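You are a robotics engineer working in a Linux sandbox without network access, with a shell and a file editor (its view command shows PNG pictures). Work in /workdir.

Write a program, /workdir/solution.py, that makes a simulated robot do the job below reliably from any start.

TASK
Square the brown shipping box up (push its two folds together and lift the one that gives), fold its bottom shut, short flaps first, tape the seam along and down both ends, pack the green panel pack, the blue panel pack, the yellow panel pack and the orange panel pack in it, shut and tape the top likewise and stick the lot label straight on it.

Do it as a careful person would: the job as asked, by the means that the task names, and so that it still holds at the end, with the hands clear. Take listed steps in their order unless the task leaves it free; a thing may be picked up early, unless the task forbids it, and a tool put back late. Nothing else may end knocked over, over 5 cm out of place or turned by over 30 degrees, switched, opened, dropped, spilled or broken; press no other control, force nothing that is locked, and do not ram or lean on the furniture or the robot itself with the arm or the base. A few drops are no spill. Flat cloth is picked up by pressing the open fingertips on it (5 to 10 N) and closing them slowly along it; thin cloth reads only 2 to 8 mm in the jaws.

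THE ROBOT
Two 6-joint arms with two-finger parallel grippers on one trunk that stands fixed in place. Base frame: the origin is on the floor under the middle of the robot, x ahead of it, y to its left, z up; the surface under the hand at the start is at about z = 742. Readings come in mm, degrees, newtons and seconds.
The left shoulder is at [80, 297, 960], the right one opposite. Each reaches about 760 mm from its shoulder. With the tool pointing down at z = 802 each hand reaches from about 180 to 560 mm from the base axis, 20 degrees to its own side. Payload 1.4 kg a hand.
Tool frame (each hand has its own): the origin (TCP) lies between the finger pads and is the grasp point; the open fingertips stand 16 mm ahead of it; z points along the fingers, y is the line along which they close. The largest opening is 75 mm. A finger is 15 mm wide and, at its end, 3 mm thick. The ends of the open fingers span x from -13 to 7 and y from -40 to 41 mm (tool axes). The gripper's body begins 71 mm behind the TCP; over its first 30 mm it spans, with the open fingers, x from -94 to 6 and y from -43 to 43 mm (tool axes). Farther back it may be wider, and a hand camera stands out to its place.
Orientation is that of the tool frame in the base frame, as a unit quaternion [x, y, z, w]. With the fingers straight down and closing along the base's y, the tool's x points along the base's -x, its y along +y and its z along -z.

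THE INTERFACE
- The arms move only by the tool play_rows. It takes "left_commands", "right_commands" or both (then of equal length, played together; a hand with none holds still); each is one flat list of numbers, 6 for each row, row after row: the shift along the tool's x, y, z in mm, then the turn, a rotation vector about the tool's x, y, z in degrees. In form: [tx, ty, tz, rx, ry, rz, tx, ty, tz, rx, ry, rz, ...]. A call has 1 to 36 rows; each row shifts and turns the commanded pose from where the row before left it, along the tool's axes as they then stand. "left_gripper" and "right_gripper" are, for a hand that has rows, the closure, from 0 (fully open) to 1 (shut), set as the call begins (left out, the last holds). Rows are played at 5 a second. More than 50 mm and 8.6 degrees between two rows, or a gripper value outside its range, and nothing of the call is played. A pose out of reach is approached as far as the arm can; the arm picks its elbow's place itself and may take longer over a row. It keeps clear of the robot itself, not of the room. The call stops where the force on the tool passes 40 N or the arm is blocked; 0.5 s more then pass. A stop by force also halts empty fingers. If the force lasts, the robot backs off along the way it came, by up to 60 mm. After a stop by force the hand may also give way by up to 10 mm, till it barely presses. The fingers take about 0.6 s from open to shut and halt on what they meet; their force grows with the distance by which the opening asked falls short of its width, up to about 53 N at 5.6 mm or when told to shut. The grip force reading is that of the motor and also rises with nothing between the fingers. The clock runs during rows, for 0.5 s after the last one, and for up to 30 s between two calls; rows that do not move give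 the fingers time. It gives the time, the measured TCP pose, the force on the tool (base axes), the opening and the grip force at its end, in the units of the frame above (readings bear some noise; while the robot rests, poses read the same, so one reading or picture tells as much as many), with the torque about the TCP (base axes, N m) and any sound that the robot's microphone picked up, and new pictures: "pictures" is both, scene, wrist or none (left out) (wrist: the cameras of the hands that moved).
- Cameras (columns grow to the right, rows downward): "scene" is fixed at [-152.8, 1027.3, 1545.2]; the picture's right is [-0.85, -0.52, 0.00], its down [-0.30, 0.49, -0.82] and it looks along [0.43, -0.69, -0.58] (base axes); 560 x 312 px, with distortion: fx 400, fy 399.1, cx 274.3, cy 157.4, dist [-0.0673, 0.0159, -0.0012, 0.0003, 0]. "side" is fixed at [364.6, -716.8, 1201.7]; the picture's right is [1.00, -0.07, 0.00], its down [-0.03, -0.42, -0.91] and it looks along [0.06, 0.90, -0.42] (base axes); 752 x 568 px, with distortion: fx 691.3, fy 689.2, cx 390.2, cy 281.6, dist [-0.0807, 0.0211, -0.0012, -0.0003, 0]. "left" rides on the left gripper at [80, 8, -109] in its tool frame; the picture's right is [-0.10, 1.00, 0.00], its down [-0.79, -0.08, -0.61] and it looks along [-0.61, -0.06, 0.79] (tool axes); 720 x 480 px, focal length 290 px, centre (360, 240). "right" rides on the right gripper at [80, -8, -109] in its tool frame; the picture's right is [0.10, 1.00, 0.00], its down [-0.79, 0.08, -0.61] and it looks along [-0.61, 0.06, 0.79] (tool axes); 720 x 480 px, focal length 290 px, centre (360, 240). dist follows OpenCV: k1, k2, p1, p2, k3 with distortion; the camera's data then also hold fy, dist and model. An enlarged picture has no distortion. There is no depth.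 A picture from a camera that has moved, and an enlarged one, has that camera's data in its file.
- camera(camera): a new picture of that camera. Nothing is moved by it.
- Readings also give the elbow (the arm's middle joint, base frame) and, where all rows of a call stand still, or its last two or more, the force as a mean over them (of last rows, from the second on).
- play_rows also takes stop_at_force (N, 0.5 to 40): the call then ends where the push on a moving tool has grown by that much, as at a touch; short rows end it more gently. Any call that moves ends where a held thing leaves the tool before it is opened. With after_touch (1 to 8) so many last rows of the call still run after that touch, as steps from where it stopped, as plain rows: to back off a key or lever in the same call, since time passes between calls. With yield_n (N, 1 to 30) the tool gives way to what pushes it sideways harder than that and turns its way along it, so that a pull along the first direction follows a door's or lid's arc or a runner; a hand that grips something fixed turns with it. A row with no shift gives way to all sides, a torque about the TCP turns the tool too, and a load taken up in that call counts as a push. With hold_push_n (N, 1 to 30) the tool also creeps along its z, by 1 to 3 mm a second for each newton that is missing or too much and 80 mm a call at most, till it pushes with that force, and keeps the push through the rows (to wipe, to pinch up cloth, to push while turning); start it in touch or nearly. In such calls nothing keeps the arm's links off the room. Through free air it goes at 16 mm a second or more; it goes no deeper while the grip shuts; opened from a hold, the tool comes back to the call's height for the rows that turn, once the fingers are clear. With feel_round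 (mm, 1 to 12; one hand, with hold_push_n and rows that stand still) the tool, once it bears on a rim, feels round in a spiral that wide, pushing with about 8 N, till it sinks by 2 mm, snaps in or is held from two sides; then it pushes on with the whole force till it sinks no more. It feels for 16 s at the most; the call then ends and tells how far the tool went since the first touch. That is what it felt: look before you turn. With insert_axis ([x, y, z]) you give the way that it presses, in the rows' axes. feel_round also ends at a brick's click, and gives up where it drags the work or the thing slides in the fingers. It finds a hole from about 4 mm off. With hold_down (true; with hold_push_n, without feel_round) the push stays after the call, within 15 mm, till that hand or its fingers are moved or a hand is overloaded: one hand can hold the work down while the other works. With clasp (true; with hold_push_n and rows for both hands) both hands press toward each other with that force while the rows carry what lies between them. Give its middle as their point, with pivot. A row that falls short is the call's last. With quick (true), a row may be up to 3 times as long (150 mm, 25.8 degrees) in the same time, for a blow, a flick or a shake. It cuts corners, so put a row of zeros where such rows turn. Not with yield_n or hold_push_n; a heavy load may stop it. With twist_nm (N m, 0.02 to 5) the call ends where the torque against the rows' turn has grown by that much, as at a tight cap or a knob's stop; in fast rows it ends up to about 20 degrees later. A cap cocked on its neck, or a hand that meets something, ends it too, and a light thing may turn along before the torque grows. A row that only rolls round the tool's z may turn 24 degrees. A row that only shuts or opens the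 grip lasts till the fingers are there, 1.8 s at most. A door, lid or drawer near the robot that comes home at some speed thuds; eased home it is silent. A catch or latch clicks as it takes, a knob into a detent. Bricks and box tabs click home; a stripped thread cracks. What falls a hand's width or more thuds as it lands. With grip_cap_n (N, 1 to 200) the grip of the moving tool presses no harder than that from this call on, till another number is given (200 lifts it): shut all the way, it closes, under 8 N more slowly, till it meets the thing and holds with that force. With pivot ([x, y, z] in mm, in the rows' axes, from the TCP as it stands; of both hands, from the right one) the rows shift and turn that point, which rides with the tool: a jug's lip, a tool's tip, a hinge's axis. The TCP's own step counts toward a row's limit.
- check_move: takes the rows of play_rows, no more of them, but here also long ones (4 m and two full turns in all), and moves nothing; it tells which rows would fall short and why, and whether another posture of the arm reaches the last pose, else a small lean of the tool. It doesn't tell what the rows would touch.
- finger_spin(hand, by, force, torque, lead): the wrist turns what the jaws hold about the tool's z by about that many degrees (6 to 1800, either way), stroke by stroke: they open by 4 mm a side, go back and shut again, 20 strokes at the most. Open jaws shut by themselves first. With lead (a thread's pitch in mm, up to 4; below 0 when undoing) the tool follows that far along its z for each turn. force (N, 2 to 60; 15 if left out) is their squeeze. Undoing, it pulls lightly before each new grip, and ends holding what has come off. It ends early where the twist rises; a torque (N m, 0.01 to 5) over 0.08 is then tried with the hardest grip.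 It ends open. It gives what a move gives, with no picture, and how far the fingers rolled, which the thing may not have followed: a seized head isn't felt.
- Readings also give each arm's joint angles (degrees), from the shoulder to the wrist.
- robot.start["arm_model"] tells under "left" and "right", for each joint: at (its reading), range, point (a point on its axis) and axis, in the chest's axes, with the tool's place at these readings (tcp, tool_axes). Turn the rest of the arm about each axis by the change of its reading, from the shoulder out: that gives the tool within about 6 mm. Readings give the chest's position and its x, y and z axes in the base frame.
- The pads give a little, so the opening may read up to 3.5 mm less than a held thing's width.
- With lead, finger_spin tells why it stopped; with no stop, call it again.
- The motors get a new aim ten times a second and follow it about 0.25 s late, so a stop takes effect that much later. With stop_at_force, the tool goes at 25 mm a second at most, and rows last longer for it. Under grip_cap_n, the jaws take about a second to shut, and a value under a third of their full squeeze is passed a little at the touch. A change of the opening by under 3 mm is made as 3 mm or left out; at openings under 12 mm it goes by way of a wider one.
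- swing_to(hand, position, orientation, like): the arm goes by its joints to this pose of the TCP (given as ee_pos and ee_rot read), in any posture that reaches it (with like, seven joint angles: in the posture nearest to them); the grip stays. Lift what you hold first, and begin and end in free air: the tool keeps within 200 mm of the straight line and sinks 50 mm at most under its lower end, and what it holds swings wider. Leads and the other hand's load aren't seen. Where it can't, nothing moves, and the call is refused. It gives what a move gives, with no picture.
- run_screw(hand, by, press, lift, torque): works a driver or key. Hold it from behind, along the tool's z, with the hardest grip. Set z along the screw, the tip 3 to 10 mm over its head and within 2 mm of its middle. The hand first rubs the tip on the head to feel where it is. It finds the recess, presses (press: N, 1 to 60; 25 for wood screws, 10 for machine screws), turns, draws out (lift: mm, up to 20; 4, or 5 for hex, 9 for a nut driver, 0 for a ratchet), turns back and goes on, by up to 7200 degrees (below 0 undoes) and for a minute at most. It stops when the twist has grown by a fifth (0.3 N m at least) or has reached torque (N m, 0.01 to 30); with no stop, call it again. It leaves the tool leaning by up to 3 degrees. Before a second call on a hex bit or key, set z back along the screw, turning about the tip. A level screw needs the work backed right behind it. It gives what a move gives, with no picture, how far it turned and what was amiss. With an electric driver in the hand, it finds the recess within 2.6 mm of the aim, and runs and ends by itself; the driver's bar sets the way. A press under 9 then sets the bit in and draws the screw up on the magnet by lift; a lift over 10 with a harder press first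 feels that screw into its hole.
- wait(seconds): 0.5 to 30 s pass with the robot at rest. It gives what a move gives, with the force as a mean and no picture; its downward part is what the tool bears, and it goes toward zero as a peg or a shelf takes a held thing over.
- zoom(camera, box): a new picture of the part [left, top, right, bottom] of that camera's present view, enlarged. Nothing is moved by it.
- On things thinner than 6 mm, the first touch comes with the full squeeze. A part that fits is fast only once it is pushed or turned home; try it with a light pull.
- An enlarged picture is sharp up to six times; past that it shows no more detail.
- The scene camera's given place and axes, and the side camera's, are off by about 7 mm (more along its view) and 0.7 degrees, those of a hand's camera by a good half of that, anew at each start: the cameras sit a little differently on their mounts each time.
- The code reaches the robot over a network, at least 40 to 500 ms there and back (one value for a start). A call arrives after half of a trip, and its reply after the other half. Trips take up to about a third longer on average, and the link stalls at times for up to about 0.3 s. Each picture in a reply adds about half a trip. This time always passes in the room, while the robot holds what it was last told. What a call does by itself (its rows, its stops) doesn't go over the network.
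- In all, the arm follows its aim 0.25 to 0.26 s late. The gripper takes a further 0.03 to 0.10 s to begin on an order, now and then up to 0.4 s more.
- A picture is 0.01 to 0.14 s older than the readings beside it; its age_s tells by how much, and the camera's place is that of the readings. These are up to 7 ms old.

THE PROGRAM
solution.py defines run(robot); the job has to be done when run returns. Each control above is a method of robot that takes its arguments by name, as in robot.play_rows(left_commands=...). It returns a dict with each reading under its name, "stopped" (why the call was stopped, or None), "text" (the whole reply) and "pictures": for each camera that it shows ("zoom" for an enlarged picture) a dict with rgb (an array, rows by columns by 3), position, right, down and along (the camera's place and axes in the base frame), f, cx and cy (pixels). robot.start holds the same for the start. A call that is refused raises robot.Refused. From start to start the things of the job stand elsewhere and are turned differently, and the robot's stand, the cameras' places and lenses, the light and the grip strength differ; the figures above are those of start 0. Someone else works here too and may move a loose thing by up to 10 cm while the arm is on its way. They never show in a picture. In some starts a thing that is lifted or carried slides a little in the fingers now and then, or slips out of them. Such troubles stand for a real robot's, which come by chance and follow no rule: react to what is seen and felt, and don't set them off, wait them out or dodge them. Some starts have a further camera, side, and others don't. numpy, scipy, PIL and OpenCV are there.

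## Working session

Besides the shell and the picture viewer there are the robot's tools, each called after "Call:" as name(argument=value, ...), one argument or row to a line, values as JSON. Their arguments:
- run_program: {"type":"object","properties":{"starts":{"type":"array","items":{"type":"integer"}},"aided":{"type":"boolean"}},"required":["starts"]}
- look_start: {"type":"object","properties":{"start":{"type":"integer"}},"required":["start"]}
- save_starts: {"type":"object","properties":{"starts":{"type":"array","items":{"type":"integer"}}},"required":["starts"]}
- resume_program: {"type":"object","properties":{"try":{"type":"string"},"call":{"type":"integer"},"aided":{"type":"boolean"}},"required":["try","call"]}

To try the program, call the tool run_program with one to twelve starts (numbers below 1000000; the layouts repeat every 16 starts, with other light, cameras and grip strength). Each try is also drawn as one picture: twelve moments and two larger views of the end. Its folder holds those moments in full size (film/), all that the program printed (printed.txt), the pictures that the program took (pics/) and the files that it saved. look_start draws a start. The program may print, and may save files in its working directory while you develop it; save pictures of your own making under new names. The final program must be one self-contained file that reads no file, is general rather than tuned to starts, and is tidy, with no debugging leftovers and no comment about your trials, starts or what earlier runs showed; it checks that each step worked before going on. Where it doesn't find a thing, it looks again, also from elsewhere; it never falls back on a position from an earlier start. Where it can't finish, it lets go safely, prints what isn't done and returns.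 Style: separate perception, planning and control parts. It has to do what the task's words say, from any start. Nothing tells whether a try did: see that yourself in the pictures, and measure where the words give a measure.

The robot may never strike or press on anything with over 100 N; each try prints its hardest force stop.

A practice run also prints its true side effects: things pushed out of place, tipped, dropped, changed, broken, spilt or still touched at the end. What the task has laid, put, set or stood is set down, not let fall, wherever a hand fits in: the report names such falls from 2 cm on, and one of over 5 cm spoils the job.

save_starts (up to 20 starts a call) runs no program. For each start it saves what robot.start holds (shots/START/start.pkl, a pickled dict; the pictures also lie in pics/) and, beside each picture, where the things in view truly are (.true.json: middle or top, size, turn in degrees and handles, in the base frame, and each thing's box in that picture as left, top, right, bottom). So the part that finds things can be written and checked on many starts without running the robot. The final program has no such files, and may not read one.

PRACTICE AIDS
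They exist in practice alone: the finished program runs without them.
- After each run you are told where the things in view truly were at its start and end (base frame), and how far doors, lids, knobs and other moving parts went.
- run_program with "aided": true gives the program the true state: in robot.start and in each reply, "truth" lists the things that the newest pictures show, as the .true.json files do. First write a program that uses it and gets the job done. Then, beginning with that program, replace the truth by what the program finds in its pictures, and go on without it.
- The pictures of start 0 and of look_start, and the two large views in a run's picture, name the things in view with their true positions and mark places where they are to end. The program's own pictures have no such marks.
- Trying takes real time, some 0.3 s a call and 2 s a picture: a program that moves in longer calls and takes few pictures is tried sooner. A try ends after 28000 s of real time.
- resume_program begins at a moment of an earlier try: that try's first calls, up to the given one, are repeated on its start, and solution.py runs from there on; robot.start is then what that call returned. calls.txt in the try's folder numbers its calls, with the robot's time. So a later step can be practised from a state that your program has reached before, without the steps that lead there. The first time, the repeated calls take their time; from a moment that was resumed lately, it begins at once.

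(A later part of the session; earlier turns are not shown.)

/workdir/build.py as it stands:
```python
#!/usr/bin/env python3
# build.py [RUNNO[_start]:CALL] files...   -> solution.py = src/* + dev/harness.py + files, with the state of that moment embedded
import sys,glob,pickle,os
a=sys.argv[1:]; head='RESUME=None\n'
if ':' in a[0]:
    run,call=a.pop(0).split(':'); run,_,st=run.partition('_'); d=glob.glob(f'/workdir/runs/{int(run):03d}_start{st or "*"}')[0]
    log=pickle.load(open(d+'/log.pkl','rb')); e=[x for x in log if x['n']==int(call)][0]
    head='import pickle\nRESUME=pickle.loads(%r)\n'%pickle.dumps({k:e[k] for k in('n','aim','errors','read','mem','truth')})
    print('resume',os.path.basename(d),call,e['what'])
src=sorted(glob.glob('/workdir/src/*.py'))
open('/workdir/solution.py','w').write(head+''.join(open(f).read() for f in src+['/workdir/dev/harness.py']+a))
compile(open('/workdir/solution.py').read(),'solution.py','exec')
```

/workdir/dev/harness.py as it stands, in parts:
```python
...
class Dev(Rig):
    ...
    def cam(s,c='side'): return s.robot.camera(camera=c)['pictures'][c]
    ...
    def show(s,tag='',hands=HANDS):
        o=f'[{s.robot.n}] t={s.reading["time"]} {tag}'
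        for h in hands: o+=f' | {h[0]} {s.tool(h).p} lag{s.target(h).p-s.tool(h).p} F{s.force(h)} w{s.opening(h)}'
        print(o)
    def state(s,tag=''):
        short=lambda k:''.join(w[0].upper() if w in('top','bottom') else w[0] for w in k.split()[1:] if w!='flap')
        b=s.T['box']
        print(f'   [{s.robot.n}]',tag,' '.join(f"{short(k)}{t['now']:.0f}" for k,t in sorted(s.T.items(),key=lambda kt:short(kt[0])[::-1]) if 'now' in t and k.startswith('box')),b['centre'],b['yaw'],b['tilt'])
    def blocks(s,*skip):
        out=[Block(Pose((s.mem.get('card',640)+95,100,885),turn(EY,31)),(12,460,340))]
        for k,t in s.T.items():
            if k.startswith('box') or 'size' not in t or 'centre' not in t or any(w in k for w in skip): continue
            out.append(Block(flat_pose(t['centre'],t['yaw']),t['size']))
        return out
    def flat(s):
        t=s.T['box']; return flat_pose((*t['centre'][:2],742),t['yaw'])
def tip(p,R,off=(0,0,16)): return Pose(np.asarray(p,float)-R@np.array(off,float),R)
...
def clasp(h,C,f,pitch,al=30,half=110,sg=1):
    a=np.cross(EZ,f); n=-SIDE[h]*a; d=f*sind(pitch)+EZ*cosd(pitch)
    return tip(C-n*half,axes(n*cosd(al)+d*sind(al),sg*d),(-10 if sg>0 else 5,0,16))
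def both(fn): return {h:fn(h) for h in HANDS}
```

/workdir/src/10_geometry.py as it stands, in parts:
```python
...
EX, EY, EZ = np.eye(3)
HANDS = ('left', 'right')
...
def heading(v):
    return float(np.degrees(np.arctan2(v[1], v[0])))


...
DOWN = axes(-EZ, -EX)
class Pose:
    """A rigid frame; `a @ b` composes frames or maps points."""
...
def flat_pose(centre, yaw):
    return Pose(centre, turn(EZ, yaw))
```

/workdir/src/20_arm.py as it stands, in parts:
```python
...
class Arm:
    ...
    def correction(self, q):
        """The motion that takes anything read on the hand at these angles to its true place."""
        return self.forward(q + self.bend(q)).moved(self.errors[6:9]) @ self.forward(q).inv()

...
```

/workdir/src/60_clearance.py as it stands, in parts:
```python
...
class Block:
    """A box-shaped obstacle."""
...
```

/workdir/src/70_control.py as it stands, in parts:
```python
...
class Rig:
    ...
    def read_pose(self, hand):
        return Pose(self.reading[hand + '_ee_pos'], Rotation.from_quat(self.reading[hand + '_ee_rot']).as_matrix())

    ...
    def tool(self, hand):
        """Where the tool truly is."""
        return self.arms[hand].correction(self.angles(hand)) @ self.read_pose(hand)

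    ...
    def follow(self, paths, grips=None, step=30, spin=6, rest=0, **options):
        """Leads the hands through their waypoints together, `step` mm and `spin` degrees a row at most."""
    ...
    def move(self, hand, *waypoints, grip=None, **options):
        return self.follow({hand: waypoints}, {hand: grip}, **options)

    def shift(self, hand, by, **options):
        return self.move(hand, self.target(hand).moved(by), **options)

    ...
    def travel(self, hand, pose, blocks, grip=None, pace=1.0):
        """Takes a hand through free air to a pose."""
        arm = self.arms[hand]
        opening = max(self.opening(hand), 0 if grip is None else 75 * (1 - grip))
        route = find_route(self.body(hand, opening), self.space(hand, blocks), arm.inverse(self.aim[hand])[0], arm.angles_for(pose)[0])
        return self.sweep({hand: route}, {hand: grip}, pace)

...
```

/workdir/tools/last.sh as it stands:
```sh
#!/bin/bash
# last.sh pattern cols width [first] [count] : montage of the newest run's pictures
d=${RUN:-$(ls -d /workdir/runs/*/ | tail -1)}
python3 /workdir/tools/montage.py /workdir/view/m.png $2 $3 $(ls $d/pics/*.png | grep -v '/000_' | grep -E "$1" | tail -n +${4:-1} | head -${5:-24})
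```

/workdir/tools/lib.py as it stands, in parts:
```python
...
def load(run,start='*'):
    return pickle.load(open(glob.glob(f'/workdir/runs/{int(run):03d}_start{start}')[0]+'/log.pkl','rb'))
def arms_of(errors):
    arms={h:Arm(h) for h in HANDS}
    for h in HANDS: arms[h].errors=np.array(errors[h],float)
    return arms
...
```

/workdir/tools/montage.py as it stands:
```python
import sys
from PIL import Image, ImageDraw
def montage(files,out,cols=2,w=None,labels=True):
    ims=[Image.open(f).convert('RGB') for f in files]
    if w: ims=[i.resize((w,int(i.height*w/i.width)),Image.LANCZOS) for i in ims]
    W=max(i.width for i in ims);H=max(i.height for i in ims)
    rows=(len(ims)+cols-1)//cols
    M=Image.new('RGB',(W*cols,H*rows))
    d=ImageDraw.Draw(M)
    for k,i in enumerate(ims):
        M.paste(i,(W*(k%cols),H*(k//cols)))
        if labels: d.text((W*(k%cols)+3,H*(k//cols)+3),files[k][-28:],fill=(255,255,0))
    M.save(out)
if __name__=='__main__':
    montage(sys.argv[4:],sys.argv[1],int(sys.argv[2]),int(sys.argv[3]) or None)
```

View /workdir/start0/pics/000_side.png

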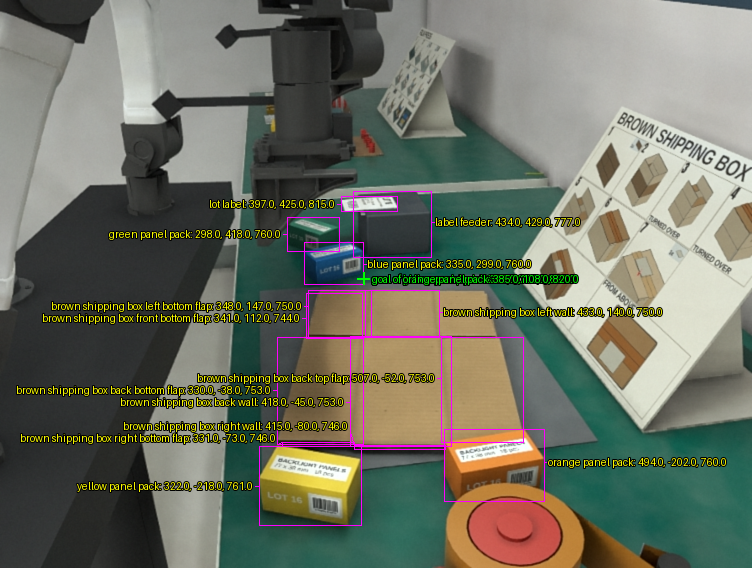

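View /workdir/start0/pics/000_scene.png

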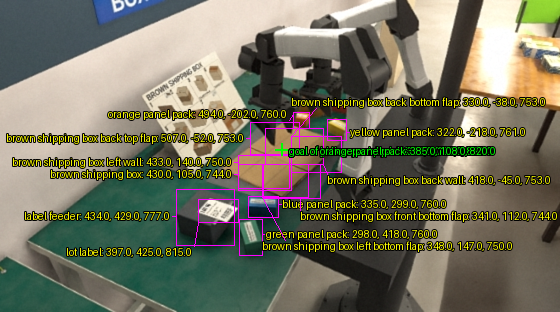

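```bash
cd /workdir && cat runs/019_start0/printed.txt | cut -c1-260 | tail -30; cat runs/019_start0/calls.txt | tail -42 | cut -c1-150; ls runs/019_start0/pics | head -30; python3 - <<'E'
import pickle
log=pickle.load(open('/workdir/runs/019_start0/log.pkl','rb'))
print(log[-1]['truth']['box'])
print([e['text'] for e in log if e['what']=='play_rows'][3])
E
```

```text
  UNREACH right 5 6 [375.5 -64.8 840.9] [ 18.6  46.8 153.1 -91.3  58.6 107.5] -3.3
[30] t=58.8 slide x | l [430.  168.2 813.3] lag[-21.6 -16.9   8.8] F[1.1 6.6 0. ] w75.0 | r [404.4 -85.  805.2] lag[-18.5  22.1  16.9] F[ 0.2 -9.1 -0.5] w74.8
   [30]  bB0 fB0 lB-0 rB0 bT0 fT0 lT-0 rT0 bw90 lw90 rw90 [428.0, 42.0, 744.0] -95.0 0
  UNREACH right 0 6 [379.7 -65.3 840.8] [ 18.2  46.6 152.2 -90.2  58.3 107.3] -2.2
   [35] try 0 z5 bB0 fB0 lB-0 rB0 bT0 fT0 lT-0 rT0 bw91 lw89 rw89 [429.0, 43.0, 744.0] -94.0 0
   [37] try 0 z12 bB0 fB0 lB-0 rB0 bT0 fT0 lT-0 rT0 bw91 lw89 rw89 [429.0, 43.0, 744.0] -94.0 0
   [39] try 0 z30 bB0 fB0 lB-0 rB0 bT0 fT0 lT-0 rT0 bw91 lw89 rw89 [429.0, 44.0, 744.0] -94.0 0
   [44] try 1 z5 bB0 fB0 lB-0 rB0 bT0 fT0 lT-0 rT0 bw92 lw88 rw88 [430.0, 43.0, 744.0] -93.0 0
   [46] try 1 z12 bB0 fB0 lB-0 rB0 bT0 fT0 lT-0 rT0 bw92 lw88 rw88 [430.0, 43.0, 744.0] -93.0 0
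   [48] try 1 z30 bB0 fB0 lB-0 rB0 bT0 fT0 lT-0 rT0 bw92 lw88 rw88 [430.0, 44.0, 744.0] -93.0 0
   [53] try 2 z5 bB0 fB0 lB-0 rB0 bT0 fT0 lT-0 rT0 bw127 lw53 rw53 [430.0, 57.0, 775.0] -94.0 16
   [55] try 2 z12 bB0 fB0 lB-0 rB0 bT0 fT0 lT-0 rT0 bw128 lw52 rw52 [434.0, 61.0, 776.0] -92.0 17
   [57] try 2 z30 bB0 fB0 lB-0 rB0 bT0 fT0 lT-0 rT0 bw129 lw51 rw51 [432.0, 66.0, 778.0] -94.0 18
17 33.2 s camera
18 37.9 s wait
19 38.1 s camera
20 43.8 s play_rows
21 44.0 s camera
22 45.3 s play_rows
23 45.5 s camera
24 49.0 s play_rows
25 54.2 s play_rows
26 55.1 s play_rows
27 56.9 s play_rows
28 57.1 s camera
29 58.8 s play_rows
30 58.9 s camera
31 60.9 s play_rows
32 62.6 s play_rows
33 64.5 s play_rows
34 65.6 s play_rows
35 65.7 s camera
36 66.8 s play_rows
37 67.2 s camera
38 69.0 s play_rows
39 69.1 s camera
40 71.1 s play_rows
41 72.7 s play_rows
42 74.6 s play_rows
43 75.7 s play_rows
44 75.8 s camera
45 77.0 s play_rows
46 77.1 s camera
47 78.9 s play_rows
48 79.0 s camera
49 81.0 s play_rows
50 82.6 s play_rows
51 84.5 s play_rows
52 85.5 s play_rows
53 85.7 s camera
54 86.8 s play_rows
55 87.0 s camera
56 88.7 s play_rows
57 88.9 s camera
58 90.8 s play_rows
040_side.json
040_side.png
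042_side.json
042_side.png
048_side.json
048_side.png
051_side.json
051_side.png
053_side.json
053_side.png
059_side.json
059_side.png
061_side.json
061_side.png
064_side.json
064_side.png
070_side.json
070_side.png
072_side.json
072_side.png
074_side.json
074_side.png
{'name': 'brown shipping box', 'centre': [431.0, 66.0, 771.0], 'size': [220.0, 101.0, 4.0], 'yaw': -94.0, 'tilt': 14, 'foot_top_z': [742.0, 800.0]}
time: 64.5
left_ee_pos: [463.2, 172.8, 817.6]
left_ee_rot: [-0.426, 0.707, -0.565, 0.0]
left_force: [1.8, 7.9, 0.6]
left_moment: [0.24, 0.01, -0.15]
left_width: 75.0
left_grasp_force: 0.0
left_joint angles: [-5.2, 46.2, 0.0, 127.4, -41.9, 33.0, 84.4]
left_elbow: [270.0, 319.0, 1142.9]
right_ee_pos: [419.3, -88.5, 831.1]
right_ee_rot: [0.46, 0.666, 0.58, 0.091]
right_force: [-1.1, -8.0, 0.7]
right_moment: [-0.2, 0.0, 0.11]
right_width: 74.8
right_grasp_force: 0.0
right_joint angles: [13.4, 45.8, 0.0, 147.0, -81.4, 58.8, 104.2]
right_elbow: [263.9, -251.1, 1143.9]
left joints allow a turn about the tool's z of: [210.0, -30.0]
right joints allow a turn about the tool's z of: [10.0, -200.0]
chest position: [-0.1, -0.1, 959.9]
chest axes: [[1.0, 0.0, 0.0], [0.0, 1.0, 0.0], [0.0, 0.0, 1.0]]
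```

```bash
cd /workdir && python3 - <<'E'
exec(open('tools/lib.py').read())
for run in (17,19):
  log=load(run)
  arms=arms_of(log[-1]['errors'])
  for e in log:
    if e['what'] in('play_rows','start') and 'left_ee_pos' in e:
        o=f"{e['n']:3d}"
        for h in HANDS:
            q=np.array(e[h+'_joint angles'])[[0,1,3,4,5,6]]
            T=arms[h].correction(q)@Pose(e[h+'_ee_pos'],Rotation.from_quat(e[h+'_ee_rot']).as_matrix())
            w=e[h+'_width']/2
            o+=f" | {T@(5,w,16)} {T@(5,-w,16)} F{np.array(e[h+'_force'])}"
        print(o)
E
```

```text
 23 | [330.6 326.7 883.2] [330.6 326.7 883.2] F[1.3 1.1 1.2] | [ 408.9 -119.8  941.2] [ 408.9 -119.8  941.2] F[-0.3  1.  -0.4]
 24 | [418.5 178.3 786.4] [457.9 174.2 850.1] F[ 0.4 -0.3  1. ] | [ 408.8 -119.7  941.2] [ 408.8 -119.7  941.2] F[-0.7  0.1  0.5]
 25 | [418.6 178.7 786.2] [458.  174.6 849.9] F[-0.5  0.5  1.7] | [ 434.5 -104.5  852.4] [ 396.1 -101.4  788.3] F[ 0.1 -1.   2.3]
 26 | [416.  152.5 788.5] [455.1 148.9 852.4] F[ 0.7  0.2 -2. ] | [434.4 -78.6 850.1] [395.5 -75.5 786.3] F[-0.2 -1.1 -2.6]
 27 | [434.7 151.5 783.5] [471.5 148.2 848.8] F[-0.5  8.7  0.6] | [448.2 -75.2 837.9] [408.5 -71.5 774.6] F[-0.5 -8.2  2.5]
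 29 | [433.8 151.5 809.1] [471.1 148.2 874.1] F[ 0.2  8.7 -1.5] | [448.5 -75.5 862.4] [408.  -71.7 799.6] F[-0.3 -9.4 -1.2]
 31 | [377.3 103.4 875.2] [425.9 104.5 932.3] F[-2.   6.5  0.7] | [ 433.9 -110.3  924.8] [ 385.  -107.6  868.2] F[ 1.  -6.6  1.4]
 33 | [355.7  89.6 925. ] [419.5  90.1 885.5] F[ 0.8 -0.9  0.8] | [423.6 -88.2 894.1] [359.2 -88.5 931.8] F[ 2.5 -1.9  2.3]
 35 | [357.1  90.2 887.6] [421.1  90.4 848.5] F[0.  0.3 0.9] | [424.1 -91.2 852. ] [360.1 -91.  890.6] F[-0.3 -0.7  2.1]
 37 | [353.5 137.9 877.5] [423.7 138.1 851.1] F[1.2 1.1 0.5] | [ 423.3 -138.1  850.4] [ 353.2 -137.6  876.4] F[ 1.4  0.3 -0.3]
 28 | [434.7 151.6 783.7] [471.4 148.3 849. ] F[1.1 9.2 1.6] | [448.  -75.3 838.4] [408.4 -71.5 775.1] F[-0.8 -7.6  1.3]
 29 | [415.8 154.8 777.2] [454.2 150.6 841.4] F[1.1 6.6 0. ] | [433.  -72.7 831.8] [391.4 -69.  769.8] F[ 0.2 -9.1 -0.5]
 31 | [439.4 153.8 781.5] [476.7 149.5 846.5] F[0.6 7.1 1. ] | [456.7 -73.9 836.1] [415.8 -69.9 773.6] F[-1.4 -7.9  0. ]
 32 | [419.7 164.6 784.4] [459.8 160.2 847.6] F[-1.5 -0.3 -0.5] | [442.9 -86.3 847.1] [402.7 -83.1 784. ] F[ 0.7 -0.1 -0.8]
 33 | [437.2 153.2 783.5] [474.5 149.2 848.5] F[1.8 7.9 0.6] | [456.2 -74.4 840.1] [416.6 -70.5 776.8] F[-1.1 -8.   0.7]
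 34 | [436.6 153.1 784.9] [474.2 149.1 849.7] F[ 1.   7.7 -0.7] | [456.7 -74.5 839.6] [416.3 -70.8 776.7] F[ 0.  -9.3 -1. ]
 36 | [438.1 152.9 792.1] [475.3 149.  857.1] F[ 1.   8.  -0.8] | [458.6 -74.2 846.6] [418.3 -70.5 783.7] F[-0.2 -7.9 -2.1]
 38 | [438.  152.8 810.2] [475.4 148.9 875.1] F[ 0.9  7.8 -0.9] | [459.6 -74.4 865.6] [419.4 -70.5 802.7] F[ 0.1 -8.  -0.9]
 40 | [435.4 152.8 781.5] [473.3 148.7 846. ] F[-0.3  8.4  1.7] | [457.8 -75.  837. ] [417.5 -71.2 774.1] F[ 0.  -7.7  1.9]
 41 | [421.2 164.7 784.1] [461.4 160.9 847.3] F[-1.5 -0.4  1.7] | [442.4 -86.5 848.3] [402.3 -83.  785.2] F[ 0.5 -0.1 -2.3]
 42 | [437.9 153.2 784.4] [475.2 149.3 849.4] F[0.7 7.5 1. ] | [457.9 -74.4 841. ] [418.4 -70.7 777.6] F[-0.4 -8.  -0.2]
 43 | [436.7 152.9 783.9] [474.4 148.9 848.7] F[ 0.2  7.5 -0.2] | [458.3 -74.5 841. ] [417.8 -70.8 778.2] F[ 0.2 -7.9 -0.7]
 45 | [437.1 152.8 790.5] [474.6 149.  855.3] F[ 0.6  8.2 -0.7] | [459.  -74.6 847.9] [418.6 -71.  785. ] F[ 0.4 -7.3 -1.6]
 47 | [438.5 153.  809.4] [476.  149.  874.2] F[ 0.9  7.3 -0.4] | [459.7 -74.4 866.7] [419.5 -70.6 803.8] F[ 0.  -8.6 -3. ]
 49 | [436.8 152.9 781.3] [474.4 148.9 846. ] F[-0.9  6.9  1.5] | [458.8 -75.1 837.6] [418.3 -71.5 774.8] F[ 0.1 -8.1  1.5]
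 50 | [440.8 163.6 813.9] [440.8 163.6 813.9] F[-0.8 -1.5  0. ] | [424.  -84.4 817.4] [424.  -84.4 817.4] F[ 0.4  1.1 -1.6]
 51 | [454.6 149.4 816.9] [454.6 149.4 816.9] F[-0.3  5.5  1.3] | [437.9 -71.9 810.1] [437.9 -71.9 810.1] F[-0.2 -5.7  2. ]
 52 | [443.6 135.5 818.9] [443.6 135.5 818.9] F[0.2 1.  0. ] | [427.8 -57.7 815.5] [427.8 -57.7 815.5] F[-1.4 -0.9 -1.7]
 54 | [442.9 134.7 828.1] [442.9 134.7 828.1] F[ 0.7  1.1 -0.9] | [429.7 -56.9 824.5] [429.7 -56.9 824.5] F[ 1.  -0.4 -2.3]
 56 | [443.3 134.2 845.6] [443.3 134.2 845.6] F[ 0.7  2.  -0.7] | [429.1 -55.8 843.4] [429.1 -55.8 843.4] F[-0.4 -1.1 -1.2]
 58 | [442.8 133.4 823.4] [442.8 133.4 823.4] F[-0.8  1.3  1.4] | [426.2 -56.2 815.7] [426.2 -56.2 815.7] F[-1.2 -2.3  2.2]
```

```bash
cd /workdir && RUN=runs/019_start0 tools/last.sh side 4 480 1 12
```

```text
(no output)
```

View /workdir/view/m.png

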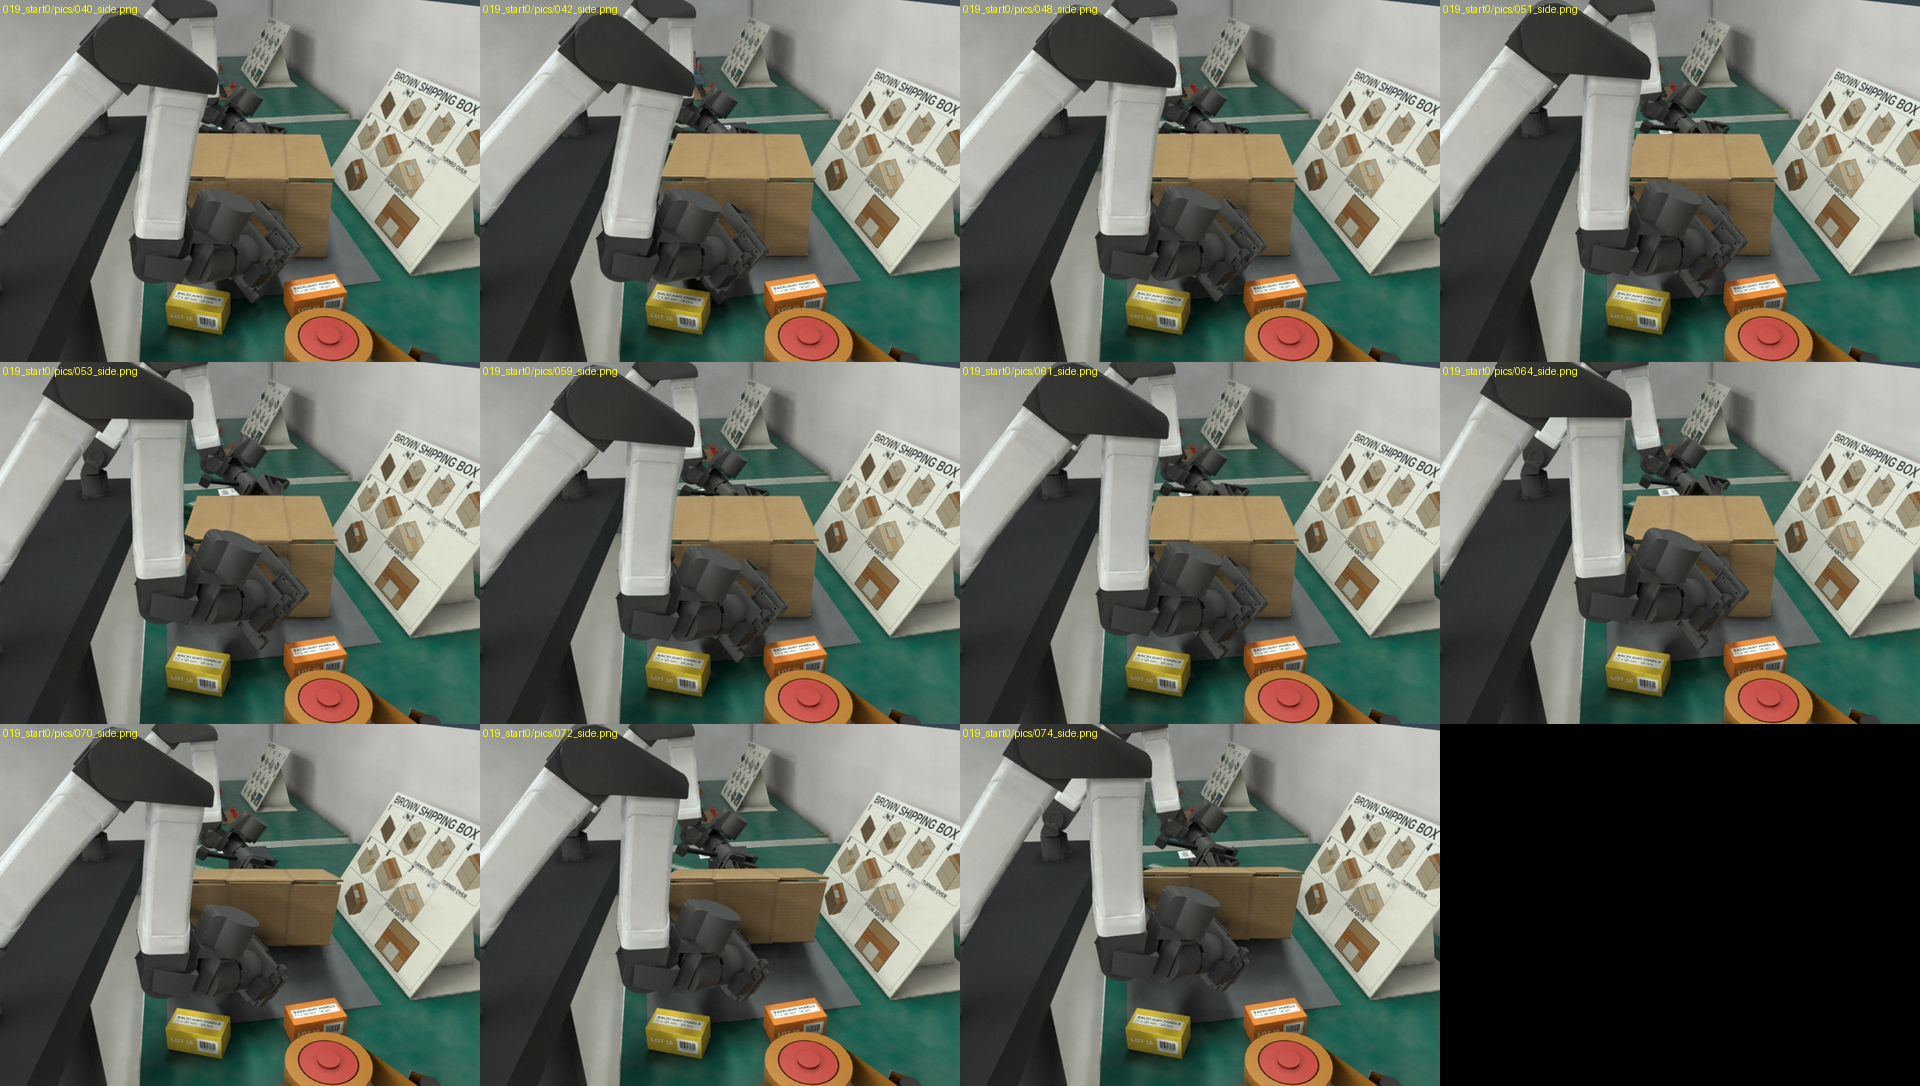

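```bash
cd /workdir && cat > dev/e9.py <<'E'
def main(g):
    al=38
    cl=lambda h,C,f,p,half: clasp(h,C,f,p,al,half,-1)
    B=g.flat(); u,v=B.R[:,0],B.R[:,1]; C=B.p+EZ*77
    tube=Block(flat_pose(C,heading(u)),(245,255,158))
    for h in HANDS: g.travel(h,cl(h,C+EZ*10,v,125,150),g.blocks()+[tube],grip=0)
    for k,(gr,half) in enumerate(((.25,98),(.55,100),(0,102),(1,104))):
        B=g.flat(); u,v=B.R[:,0],B.R[:,1]; C=B.p+EZ*80
        go=lambda d,half,**k: g.follow(both(lambda h:[cl(h,C+d,v,125,half)]),**k)
        go(0*v,125,step=8,grips={h:gr for h in HANDS}); go(0*v,half,step=4,rest=3); g.show(f'try {gr}')
        for z in (8,25):
            go(EZ*z,half,step=4); g.cam(); g.state(f'try {gr} z{z}')
        g.show(); go(0*v,half,step=6); go(0*v,125,step=6); g.cam(); g.state()
E
./build.py 11:23 dev/e9.py
```

```text
resume 011_start0 23 camera
```

Call:
resume_program(
  try="011_start0",
  call=23,
  aided=true,
)

```text
start 0: the program ran to its end; ended at 96 s after 38 calls; force stops 0; side effects: none; picture: runs/020_start0/film.png
truly, at the start (base frame, mm): brown shipping box middle [430.0, 105.0, 744.0], turned -94.0 degrees; green panel pack middle [298.0, 418.0, 760.0], turned -43.0 degrees; brown shipping box inside top [385.0, 108.0, 820.0], turned -94.0 degrees; blue panel pack middle [335.0, 299.0, 760.0], turned 27.0 degrees; yellow panel pack middle [322.0, -218.0, 761.0], turned -16.0 degrees; orange panel pack middle [494.0, -202.0, 760.0], turned 10.0 degrees; lot label middle [397.0, 425.0, 815.0], turned -84.0 degrees; brown shipping box back bottom flap middle [330.0, -38.0, 753.0], turned to 0.0 degrees (shut 90.0, open 0.0); brown shipping box right bottom flap middle [331.0, -73.0, 746.0], turned to -0.0 degrees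 (shut 90.0, open 0.0); brown shipping box back wall middle [418.0, -45.0, 753.0], turned to 178.0 degrees (shut 90.0, open 0.0); brown shipping box right wall middle [415.0, -80.0, 746.0], turned to 2.0 degrees (shut 90.0, open 0.0); brown shipping box front bottom flap middle [341.0, 112.0, 744.0], turned to 0.0 degrees (shut 90.0, open 0.0); brown shipping box left bottom flap middle [348.0, 147.0, 750.0], turned to 0.0 degrees (shut 90.0, open 0.0); brown shipping box left wall middle [433.0, 140.0, 750.0], turned to 2.0 degrees (shut 90.0, open 0.0); brown shipping box back top flap middle [507.0, -52.0, 753.0], turned to 0.0 degrees (shut 90.0, open 0.0); label feeder middle [434.0, 429.0, 777.0], turned -84.0 degrees
truly, at the end (base frame, mm): brown shipping box middle [430.0, 54.0, 744.0], turned -93.0 degrees; green panel pack middle [298.0, 418.0, 760.0], turned -43.0 degrees; blue panel pack middle [335.0, 299.0, 760.0], turned 27.0 degrees; yellow panel pack middle [322.0, -218.0, 761.0], turned -16.0 degrees; orange panel pack middle [494.0, -202.0, 760.0], turned 10.0 degrees; lot label middle [397.0, 425.0, 815.0], turned -84.0 degrees; brown shipping box right wall middle [424.0, -61.0, 821.0], turned to 87.1 degrees (shut 90.0, open 0.0); brown shipping box left wall middle [436.0, 162.0, 821.0], turned to 87.1 degrees (shut 90.0, open 0.0); brown shipping box right bottom flap middle [339.0, -57.0, 820.0], turned to 0.0 degrees (shut 90.0, open 0.0); brown shipping box left bottom flap middle [351.0, 166.0, 821.0], turned to -0.0 degrees (shut 90.0, open 0.0); brown shipping box left top flap middle [521.0, 158.0, 821.0], turned to -0.0 degrees (shut 90.0, open 0.0); brown shipping box right top flap middle [509.0, -66.0, 820.0], turned to 0.0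 degrees (shut 90.0, open 0.0); brown shipping box back wall middle [430.0, 47.0, 897.0], turned to 92.9 degrees (shut 90.0, open 0.0); brown shipping box back bottom flap middle [341.0, 51.0, 897.0], turned to 0.0 degrees (shut 90.0, open 0.0); brown shipping box front bottom flap middle [342.0, 58.0, 744.0], turned to 0.0 degrees (shut 90.0, open 0.0); brown shipping box back top flap middle [519.0, 42.0, 897.0], turned to 0.0 degrees (shut 90.0, open 0.0)
truly, parts that move: brown shipping box back bottom flap turns from 90 (shut) to 0 (open) degrees: 0 at the start, 0 to 0 on the way, 0 at the end; brown shipping box right bottom flap turns from 90 (shut) to 0 (open) degrees: -0 at the start, -0 to -0 on the way, 0 at the end; brown shipping box back wall turns from 90 (shut) to 0 (open) degrees: 178 at the start, 88.2 to 178 on the way, 92.9 at the end; brown shipping box right wall turns from 90 (shut) to 0 (open) degrees: 2 at the start, 2 to 91.8 on the way, 87.1 at the end; brown shipping box front bottom flap turns from 90 (shut) to 0 (open) degrees: 0 at the start, 0 to 0 on the way, 0 at the end; brown shipping box left bottom flap turns from 90 (shut) to 0 (open) degrees: 0 at the start, 0 to 0 on the way, -0 at the end; brown shipping box left wall turns from 90 (shut) to 0 (open) degrees: 2 at the start, 2 to 91.8 on the way, 87.1 at the end; brown shipping box back top flap turns from 90 (shut) to 0 (open) degrees: 0 at the start, 0 to 0 on the way, 0 at the end
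[27] t=57.5 try 0.25 | l [443.8 166.3 824.8] lag[-12.7 -15.6   0.6] F[0.6 6.2 0.5] w56.0 | r [417.8 -88.6 817.9] lag[-6.5 12.8  7.5] F[-0.9 -6.6  0.9] w56.7
   [29] try 0.25 z8 bB0 fB0 lB-0 rB0 bT0 fT0 lT-0 rT0 bw91 lw90 rw89 [427.0, 41.0, 744.0] -95.0 0
   [31] try 0.25 z25 bB0 fB0 lB-0 rB0 bT0 fT0 lT-0 rT0 bw91 lw89 rw89 [427.0, 41.0, 744.0] -95.0 0
[31] t=60.7  | l [442.9 165.9 845.2] lag[-11.8 -15.2   5.2] F[-0.5  6.7 -0.8] w56.0 | r [418.3 -88.6 838.2] lag[-7.  12.8 12.1] F[ 0.2 -7.  -2.6] w56.7
   [34]  bB0 fB0 lB-0 rB0 bT0 fT0 lT-0 rT0 bw91 lw89 rw89 [427.0, 40.0, 744.0] -94.0 0
[36] t=68.7 try 0.55 | l [439.3 169.1 823.2] lag[ -9.1 -13.4   2.2] F[ 0.6  5.5 -0.1] w34.0 | r [419.1 -86.9 818.3] lag[-5.  11.8  7.1] F[-0.9 -6.1  0.8] w33.7
   [38] try 0.55 z8 bB0 fB0 lB-0 rB0 bT0 fT0 lT-0 rT0 bw91 lw89 rw89 [429.0, 44.0, 744.0] -94.0 0
   [40] try 0.55 z25 bB0 fB0 lB-0 rB0 bT0 fT0 lT-0 rT0 bw91 lw89 rw89 [429.0, 44.0, 744.0] -94.0 0
[40] t=71.8  | l [438.7 169.3 845.7] lag[ -8.5 -13.5   4.7] F[1.6 5.2 0. ] w34.0 | r [420.5 -86.6 839.2] lag[-6.4 11.5 11.2] F[ 0.9 -5.8 -2.6] w33.7
   [43]  bB0 fB0 lB-0 rB0 bT0 fT0 lT-0 rT0 bw91 lw89 rw89 [429.0, 44.0, 744.0] -94.0 0
[45] t=79.4 try 0 | l [440.3 174.2 825.4] lag[ -7.9 -12.5   0. ] F[0.3 4.8 0.6] w74.6 | r [420.2 -82.3 818.5] lag[-4.3  9.2  6.9] F[-0.6 -5.1  1. ] w74.6
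   [47] try 0 z8 bB0 fB0 lB-0 rB0 bT0 fT0 lT-0 rT0 bw91 lw89 rw89 [430.0, 48.0, 744.0] -93.0 0
   [49] try 0 z25 bB0 fB0 lB-0 rB0 bT0 fT0 lT-0 rT0 bw91 lw89 rw89 [430.0, 48.0, 744.0] -93.0 0
[49] t=82.6  | l [439.9 173.6 846.4] lag[ -7.5 -11.9   4. ] F[ 0.9  4.4 -1.4] w74.6 | r [421.5 -82.3 840.3] lag[-5.6  9.3 10.1] F[ 0.  -4.5  0. ] w74.6
   [52]  bB0 fB0 lB-0 rB0 bT0 fT0 lT-0 rT0 bw91 lw89 rw89 [430.0, 48.0, 744.0] -93.0 0
[54] t=89.5 try 1 | l [435.2 178.3 824.1] lag[ -3.8 -10.5   1.3] F[ 0.2  3.5 -0. ] w0.0 | r [421.7 -78.5 820.7] lag[-2.8  7.3  4.6] F[-0.2 -3.7  0.9] w0.0
   [56] try 1 z8 bB0 fB0 lB-0 rB0 bT0 fT0 lT-0 rT0 bw92 lw88 rw88 [430.0, 53.0, 744.0] -93.0 0
   [58] try 1 z25 bB0 fB0 lB-0 rB0 bT0 fT0 lT-0 rT0 bw92 lw88 rw88 [430.0, 54.0, 744.0] -93.0 0
[58] t=92.6  | l [436.  177.9 847.4] lag[ -4.5 -10.1   3. ] F[ 0.4  2.9 -0.4] w0.0 | r [423.4 -78.8 842.6] lag[-4.5  7.5  7.8] F[ 0.8 -3.  -0.8] w0.0
   [61]  bB0 fB0 lB-0 rB0 bT0 fT0 lT-0 rT0 bw93 lw87 rw87 [430.0, 54.0, 744.0] -93.0 0
```

```bash
cd /workdir && for r in 013 014 015 016 018; do echo == $r; cut -c1-230 runs/${r}_start0/printed.txt | tail -14; done; ls runs/020_start0
```

```text
== 013
  UNREACH left 13 14 [455.1 195.1 828.9] [  -8.6   56.    90.9   79.1    8.7 -168.2] -50.2
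[36] t=73.5 free | l [497.1 211.9 843.3] lag[-53.3 -23.4 -19.7] F[-2.6 -1.6  0.1] w75.0 | r [ 415.3 -113.2  820. ] lag[ 2.  -2.1  3.6] F[ 0.  -0.4 -0.7] w74.8
   [36]  bB0 fB0 lB-0 rB0 bT0 fT0 lT2 rT0 bw88 lw92 rw92 [438.0, 50.0, 744.0] -103.0 0
  UNREACH left 0 27 [471.9 205.9 858.7] [  -9.7   50.6   91.    75.2    8.4 -162.5] -44.5
  UNREACH right 25 26 [ 391.  -101.1  846.2] [  7.2  50.6 146.2 -88.3  38.1 113.2] -0.3
  UNREACH right 0 1 [396.3 -78.7 846.8] [ 11.5  51.1 144.2 -88.5  42.1 115.5] -0.5
  UNREACH right 0 10 [397.1 -74.9 846.9] [ 12.2  51.2 143.8 -88.5  42.8 115.9] -0.5
[41] t=89.5 clasp | l [522.4 184.9 844.1] lag[-62.5 -35.5 -14.2] F[ 0.2  2.2 -0.1] w75.0 | r [413.5 -52.8 832.2] lag[ 0.7  3.9 -2.3] F[-1.4 -3.4  2.1] w74.8
   [41]  bB0 fB0 lB-0 rB0 bT0 fT0 lT2 rT0 bw89 lw91 rw91 [458.0, 72.0, 744.0] -110.0 0
[43] t=92.4 lift | l [520.5 181.8 864.6] lag[-60.7 -32.5  -9.7] F[ 2.7  3.7 -1.1] w75.0 | r [412.7 -53.3 847.6] lag[1.4 4.4 7.3] F[-0.4 -2.4 -1.7] w74.7
   [43]  bB0 fB0 lB-0 rB0 bT0 fT0 lT2 rT0 bw93 lw87 rw87 [457.0, 71.0, 751.0] -110.0 4
  UNREACH right 10 14 [394.8 -84.8 846.6] [ 10.3  51.  144.8 -88.6  41.  114.9] -0.6
[45] t=96.1 free | l [521.5 221.5 859.2] lag[-50.4 -23.4 -29.3] F[-1.1 -0.5  0.1] w75.0 | r [401.6 -96.5 827.9] lag[ 1.2 -1.1  2. ] F[ 0.6  1.  -0.9] w74.8
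   [45]  bB0 fB0 lB-0 rB0 bT0 fT0 lT2 rT0 bw91 lw89 rw89 [457.0, 71.0, 744.0] -110.0 0
== 014
[2] t=5.9 hold | l [432.7 164.2 763.1] lag[ -1.2   0.9 -40.4] F[-5.7  2.7 22. ] w0.0
straight [-1.2 -1.9  9.6] [1.3 6.1 8.2] 39.4 [-1.2 -6.8  8.8] -34.0 [1.6 0.7 9.3] 4.1
   free [ 2.   1.2 -0.3] [-2.3 -1.   0.1]
side [-2.8 -3.7 10.7] [0.2 3.7 4.6] 28.1 [-2.6 -9.5 13.2] -19.8 [1.9 1.9 6. ] 20.5
   free [ 0.6  0.3 -0.5] [-1.5 -0.6  0.3]
+x corner [-4.5 -2.1 13.5] [-4.4  4.6 11.8] 38.9 [-4.  -8.  15.2] -38.7 [-3.7 -1.1 13.9] -0.1
   free [ 1.6  1.1 -0.5] [-1.2 -1.2 -0.1]
-x corner [-2.1 -1.9  7.2] [2.7 5.4 5.9] 26.7 [-2.8 -5.8  6.2] -22.4 [1.4 2.9 6.2] 14.9
   free [ 2.5  0.9 -0.6] [-2.4 -1.1  0.1]
   [35]  bB0 fB0 lB0 rB-0 bT0 fT0 lT0 bw178 lw2 rw2 [434.0, 104.0, 744.0] -95.0 0
[39] t=89.8 drag | r [411.8 -54.9 763.9] lag[ -1.9  15.9 -19.9] F[-1.9 -3.6  6.1] w0.0
   [40]  bB0 fB0 lB0 rB0 bT0 fT0 lT0 rT0 bw178 lw2 rw2 [433.0, 129.0, 748.0] -94.0 2
== 015
open straight [29.9 45.6 89.3 41.9 88.2 32.9] 46.060157071073164
    [-1.7 -1.6 10.4] [ 0.4  6.  11.6] 33.7 [-1.9 -9.7 11.7] -33.7
open +x 25 [ 36.4  30.8 116.6  10.1 104.8  41.6] 58.44091768227449
    [-4.3 -1.8 14.1] [-5.5  5.  15.6] 34.5 [-5.1 -9.5 18.6] -33.1
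open -x 15 [26.9 56.7 72.2 60.8 80.2 33.9] 27.21313794406211
    [-0.7 -0.4  6.8] [1.9 5.9 7.4] 28.5 [-1.6 -5.3  6.4] -16.8
open -x 36 [ 14.1  35.9 127.3  -0.3  54.4 116.3] 1.7118386279297084
  UNREACH right 8 11 [352.8 -79.2 759.2] [ 16.8  37.6 137.1 -13.4  55.1 119.4] -1.4
    [-3.7 -3.1  8. ] [-5.  -0.5  6.8] 11.4 [ 3.6 -0.5  4.1] -41.0
shut -x 36 [ 14.1  35.9 127.3  -0.2  54.4 116.2] 1.7855305175042986
  UNREACH right 8 11 [352.8 -79.2 759.2] [ 16.8  37.6 137.1 -13.4  55.1 119.3] -1.3
    [-3.4 -3.9  8. ] [-4.5 -0.5  6.2] 4.4 [ 3.5 -0.6  3.8] -41.3
== 016
[2] t=5.4 hold | r [417.6 -94.3 761. ] lag[ -1.6  -0.3 -48. ] F[-2.9 -3.  20.6] w0.0
left wall [-2.2  1.4  9. ] 769.4 [-2.4  6.2 10.3] 24.7 [-0.5 -4.   9.9] 25.9 [-5.1  1.5 10.6] 24.2 23.5
left flap [-1.7  1.2 14.2] 768.2 [-1.6  6.3 14.8] 23.9 [-0.7 -4.  12.3] 26.3 [-4.3  1.3 12.8] 25.7 25.4
back flap [-1.3  2.   9.9] 768.6 [-1.9  4.6 10.7] 26.1 [-1.7 -5.4  7.1] 25.1 [-6.   1.4  9.3] 23.9 23.9
back wall [-1.3  1.5  6.5] 768.5 [-2.   1.6  6.1] 39.6 [ 0.4 -5.5  5.1] -0.2 [-5.6  0.9  7.5] 17.4 17.4
== 018
+x 38 open [-5.2  2.9 11.9] 753.3 [-3.1  7.1 10.7] 26.7 [-2.5 -4.9  7.9] 31.5
+x 38 shut [-5.9  3.  12.3] 752.3 [-3.5  7.8 11.9] 30.5 [-2.9 -3.5  8.1] 28.0
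side 38 [-5.5  1.9 10.8] 752.6 [-0.6  5.3  6.5] 25.6 [-1.1 -3.5  4. ] 25.0
+x 52 [-7.5  3.  11.8] 752.6 [-8.2  4.5 12.6] 8.9 [ 0.5 -0.4  3.5] 7.1
calls.txt
film
film.png
log.pkl
pics
printed.txt
solution.py
```

```bash
cd /workdir && cat > dev/e9.py <<'E'
def main(g):
    B=g.flat(); u,v=B.R[:,0],B.R[:,1]; C=B.p+EZ*77
    tube=Block(flat_pose(C,heading(u)),(245,255,158))
    # 1: drag on top
    Q=B.p+EZ*158-u*85
    g.travel('left',tip(Q+EZ*25,DOWN),g.blocks()+[tube],grip=1)
    g.move('left',tip(Q-EZ*10,DOWN),step=5,rest=2); g.show('top'); g.cam(); g.state()
    g.shift('left',-v*30,step=5,rest=2); g.show('drag'); g.cam(); g.state()
    g.shift('left',EZ*45)
    cl=lambda h,C,f,p,half: clasp(h,C,f,p,38,half,-1)
    g.cam(); B=g.flat(); u,v=B.R[:,0],B.R[:,1]; C=B.p+EZ*80
    tube=Block(flat_pose(C,heading(u)),(245,255,158))
    for h in HANDS: g.travel(h,cl(h,C+EZ*10,v,130,140),g.blocks()+[tube],grip=0)
    go=lambda d,half,**k: g.follow(both(lambda h:[cl(h,C+d,v,130,half)]),**k)
    go(0*v,110,step=6); g.show('touch')
    r=g.tool('right'); piv=[float(x) for x in r.R.T@(C-r.p)]
    z=[0.]*6
    def call(rows,**k):
        g.reading=g.robot.play_rows(left_commands=rows,right_commands=rows,**k); print(g.reading['text'][:200].replace('\n',' ')[:160])
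    try:
        call(z*10,clasp=True,hold_push_n=8,pivot=piv); g.show('clasp'); g.cam(); g.state()
        up=lambda h:[float(x) for x in g.read_pose(h).R.T@(EZ*5)]+[0.,0.,0.]
        g.reading=g.robot.play_rows(left_commands=up('left')*8,right_commands=up('right')*8,clasp=True,hold_push_n=8,pivot=piv)
        print(g.reading['text']); g.show('lift'); g.cam(); g.state()
    except g.robot.r.Refused as e: print('refused',e)
E
./build.py 11:23 dev/e9.py
```

```text
resume 011_start0 23 camera
```

Call:
resume_program(
  try="011_start0",
  call=23,
  aided=true,
)

```text
start 0: the program ran to its end; ended at 70 s after 14 calls; force stops 0; side effects: lot carton right is still touched; lot carton left is still touched; picture: runs/021_start0/film.png
truly, at the start (base frame, mm): brown shipping box middle [430.0, 105.0, 744.0], turned -94.0 degrees; green panel pack middle [298.0, 418.0, 760.0], turned -43.0 degrees; brown shipping box inside top [385.0, 108.0, 820.0], turned -94.0 degrees; blue panel pack middle [335.0, 299.0, 760.0], turned 27.0 degrees; yellow panel pack middle [322.0, -218.0, 761.0], turned -16.0 degrees; orange panel pack middle [494.0, -202.0, 760.0], turned 10.0 degrees; lot label middle [397.0, 425.0, 815.0], turned -84.0 degrees; brown shipping box back bottom flap middle [330.0, -38.0, 753.0], turned to 0.0 degrees (shut 90.0, open 0.0); brown shipping box right bottom flap middle [331.0, -73.0, 746.0], turned to -0.0 degrees (shut 90.0, open 0.0); brown shipping box back wall middle [418.0, -45.0, 753.0], turned to 178.0 degrees (shut 90.0, open 0.0); brown shipping box right wall middle [415.0, -80.0, 746.0], turned to 2.0 degrees (shut 90.0, open 0.0); brown shipping box front bottom flap middle [341.0, 112.0, 744.0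], turned to 0.0 degrees (shut 90.0, open 0.0); brown shipping box left bottom flap middle [348.0, 147.0, 750.0], turned to 0.0 degrees (shut 90.0, open 0.0); brown shipping box left wall middle [433.0, 140.0, 750.0], turned to 2.0 degrees (shut 90.0, open 0.0); brown shipping box back top flap middle [507.0, -52.0, 753.0], turned to 0.0 degrees (shut 90.0, open 0.0); label feeder middle [434.0, 429.0, 777.0], turned -84.0 degrees
truly, at the end (base frame, mm): brown shipping box middle [423.0, 51.0, 744.0], turned -91.0 degrees; green panel pack middle [298.0, 418.0, 760.0], turned -43.0 degrees; blue panel pack middle [335.0, 299.0, 760.0], turned 27.0 degrees; yellow panel pack middle [322.0, -218.0, 761.0], turned -16.0 degrees; orange panel pack middle [494.0, -202.0, 760.0], turned 10.0 degrees; lot label middle [397.0, 425.0, 815.0], turned -84.0 degrees; brown shipping box right wall middle [420.0, -63.0, 821.0], turned to 88.4 degrees (shut 90.0, open 0.0); brown shipping box left wall middle [425.0, 161.0, 821.0], turned to 88.4 degrees (shut 90.0, open 0.0); brown shipping box right top flap middle [505.0, -65.0, 820.0], turned to 0.0 degrees (shut 90.0, open 0.0); brown shipping box left top flap middle [510.0, 159.0, 821.0], turned to -0.0 degrees (shut 90.0, open 0.0); brown shipping box right bottom flap middle [335.0, -61.0, 820.0], turned to 0.0 degrees (shut 90.0, open 0.0); brown shipping box left bottom flap middle [340.0, 163.0, 821.0], turned to -0.0 degrees (shut 90.0, open 0.0); brown shipping box back wall middle [423.0, 47.0, 897.0], turned to 91.6 degrees (shut 90.0, open 0.0); brown shipping box back top flap middle [511.0, 45.0, 897.0], turned to 0.0 degrees (shut 90.0, open 0.0); brown shipping box back bottom flap middle [334.0, 49.0,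 897.0], turned to 0.0 degrees (shut 90.0, open 0.0); brown shipping box front top flap middle [512.0, 49.0, 744.0], turned to 0.4 degrees (shut 90.0, open 0.0)
truly, parts that move: brown shipping box back bottom flap turns from 90 (shut) to 0 (open) degrees: 0 at the start, 0 to 0 on the way, 0 at the end; brown shipping box right bottom flap turns from 90 (shut) to 0 (open) degrees: -0 at the start, -0 to -0 on the way, 0 at the end; brown shipping box back wall turns from 90 (shut) to 0 (open) degrees: 178 at the start, 88.2 to 178 on the way, 91.6 at the end; brown shipping box right wall turns from 90 (shut) to 0 (open) degrees: 2 at the start, 2 to 91.8 on the way, 88.4 at the end; brown shipping box front bottom flap turns from 90 (shut) to 0 (open) degrees: 0 at the start, 0 to 1.6 on the way, 1.2 at the end; brown shipping box left bottom flap turns from 90 (shut) to 0 (open) degrees: 0 at the start, 0 to 0 on the way, -0 at the end; brown shipping box left wall turns from 90 (shut) to 0 (open) degrees: 2 at the start, 2 to 91.8 on the way, 88.4 at the end; brown shipping box back top flap turns from 90 (shut) to 0 (open) degrees: 0 at the start, 0 to 0 on the way, 0 at the end
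  UNREACH left 6 7 [434.  130.4 946.5] [21.2 49.7 42.2 92.6 88.7 25.6] -4.6
  UNREACH left 0 10 [434.  130.4 942.2] [21.2 49.3 43.9 91.2 88.7 25.6] -3.2
[25] t=50.3 top | l [432.  139.2 911.9] lag[  1.4 -17.5  -5.9] F[ 1.8 -0.4  3.8] w0.0 | r [ 413.  -130.3  953.6] lag[ 2.1 -1.3  5.9] F[-0.  -0.  -0.7] w0.0
   [26]  bB0 fB0 lB-0 rB0 bT0 fT0 lT-0 rT0 bw88 lw92 rw92 [426.0, 37.0, 744.0] -95.0 0
[27] t=53.0 drag | l [415.4 137.5 913.1] lag[-11.9 -13.3  -7.1] F[ 3.3 -0.8  3.8] w0.0 | r [ 413.  -130.3  953.6] lag[ 2.1 -1.3  5.9] F[-0.1  0.1 -0.6] w0.0
   [28]  bB0 fB2 lB-0 rB0 bT0 fT0 lT-0 rT0 bw90 lw90 rw90 [421.0, 39.0, 745.0] -93.0 2
[33] t=64.8 touch | l [421.6 181.2 825.2] lag[ -0.8 -16.4   0.7] F[ 0.  -0.2  0.9] w75.0 | r [410.1 -87.1 824.5] lag[2.  0.6 1.3] F[-0.6 -0.9  0.4] w74.8
time: 67.5 left_ee_pos: [442.7, 181.1, 819.7] left_ee_rot: [-0.482, 0.69, -0.539, -0.034] left_force: [0.5, 5.9, 0.4] left_mean force: [1.04, 4.76, -0.51] left_
[34] t=67.5 clasp | l [430.9 175.6 821.5] lag[-10.1 -10.8   4.3] F[ 1.   4.8 -0.5] w75.0 | r [419.2 -80.5 814.4] lag[-7.1 -5.9 11.4] F[-1.1 -4.9  1.5] w74.8
   [35]  bB0 fB1 lB-0 rB0 bT0 fT0 lT-0 rT0 bw90 lw90 rw90 [422.0, 49.0, 744.0] -92.0 0
time: 70.0
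left_ee_pos: [446.4, 180.8, 858.4]
left_ee_rot: [-0.484, 0.69, -0.538, -0.024]
left_force: [0.4, 8.6, -1.3]
left_moment: [0.27, -0.04, -0.16]
left_width: 75.0
left_grasp_force: 0.1
left_joint angles: [-6.3, 33.0, 0.0, 133.4, -30.0, 35.5, 87.0]
left_elbow: [223.1, 317.9, 1181.0]
right_ee_pos: [417.2, -81.8, 865.6]
right_ee_rot: [0.482, 0.68, 0.551, 0.024]
right_force: [1.3, -7.5, -1.7]
right_moment: [-0.17, -0.03, 0.09]
right_width: 74.8
right_grasp_force: 0.0
right_joint angles: [13.3, 31.2, 0.0, 145.8, -58.3, 54.7, 105.3]
right_elbow: [212.2, -263.9, 1186.0]
left joints allow a turn about the tool's z of: [210.0, -20.0]
right joints allow a turn about the tool's z of: [10.0, -230.0]
chest position: [-0.1, -0.1, 959.9]
chest axes: [[1.0, 0.0, 0.0], [0.0, 1.0, 0.0], [0.0, 0.0, 1.0]]
[36] t=70.0 lift | l [434.6 175.2 860.7] lag[-13.8 -10.5 -34.9] F[ 0.4  8.6 -1.3] w75.0 | r [425.2 -80.2 847.9] lag[-13.1  -6.3 -22.1] F[ 1.3 -7.5 -1.7] w74.8
   [37]  bB0 fB1 lB-0 rB0 bT0 fT0 lT-0 rT0 bw92 lw88 rw88 [423.0, 51.0, 744.0] -91.0 0
```

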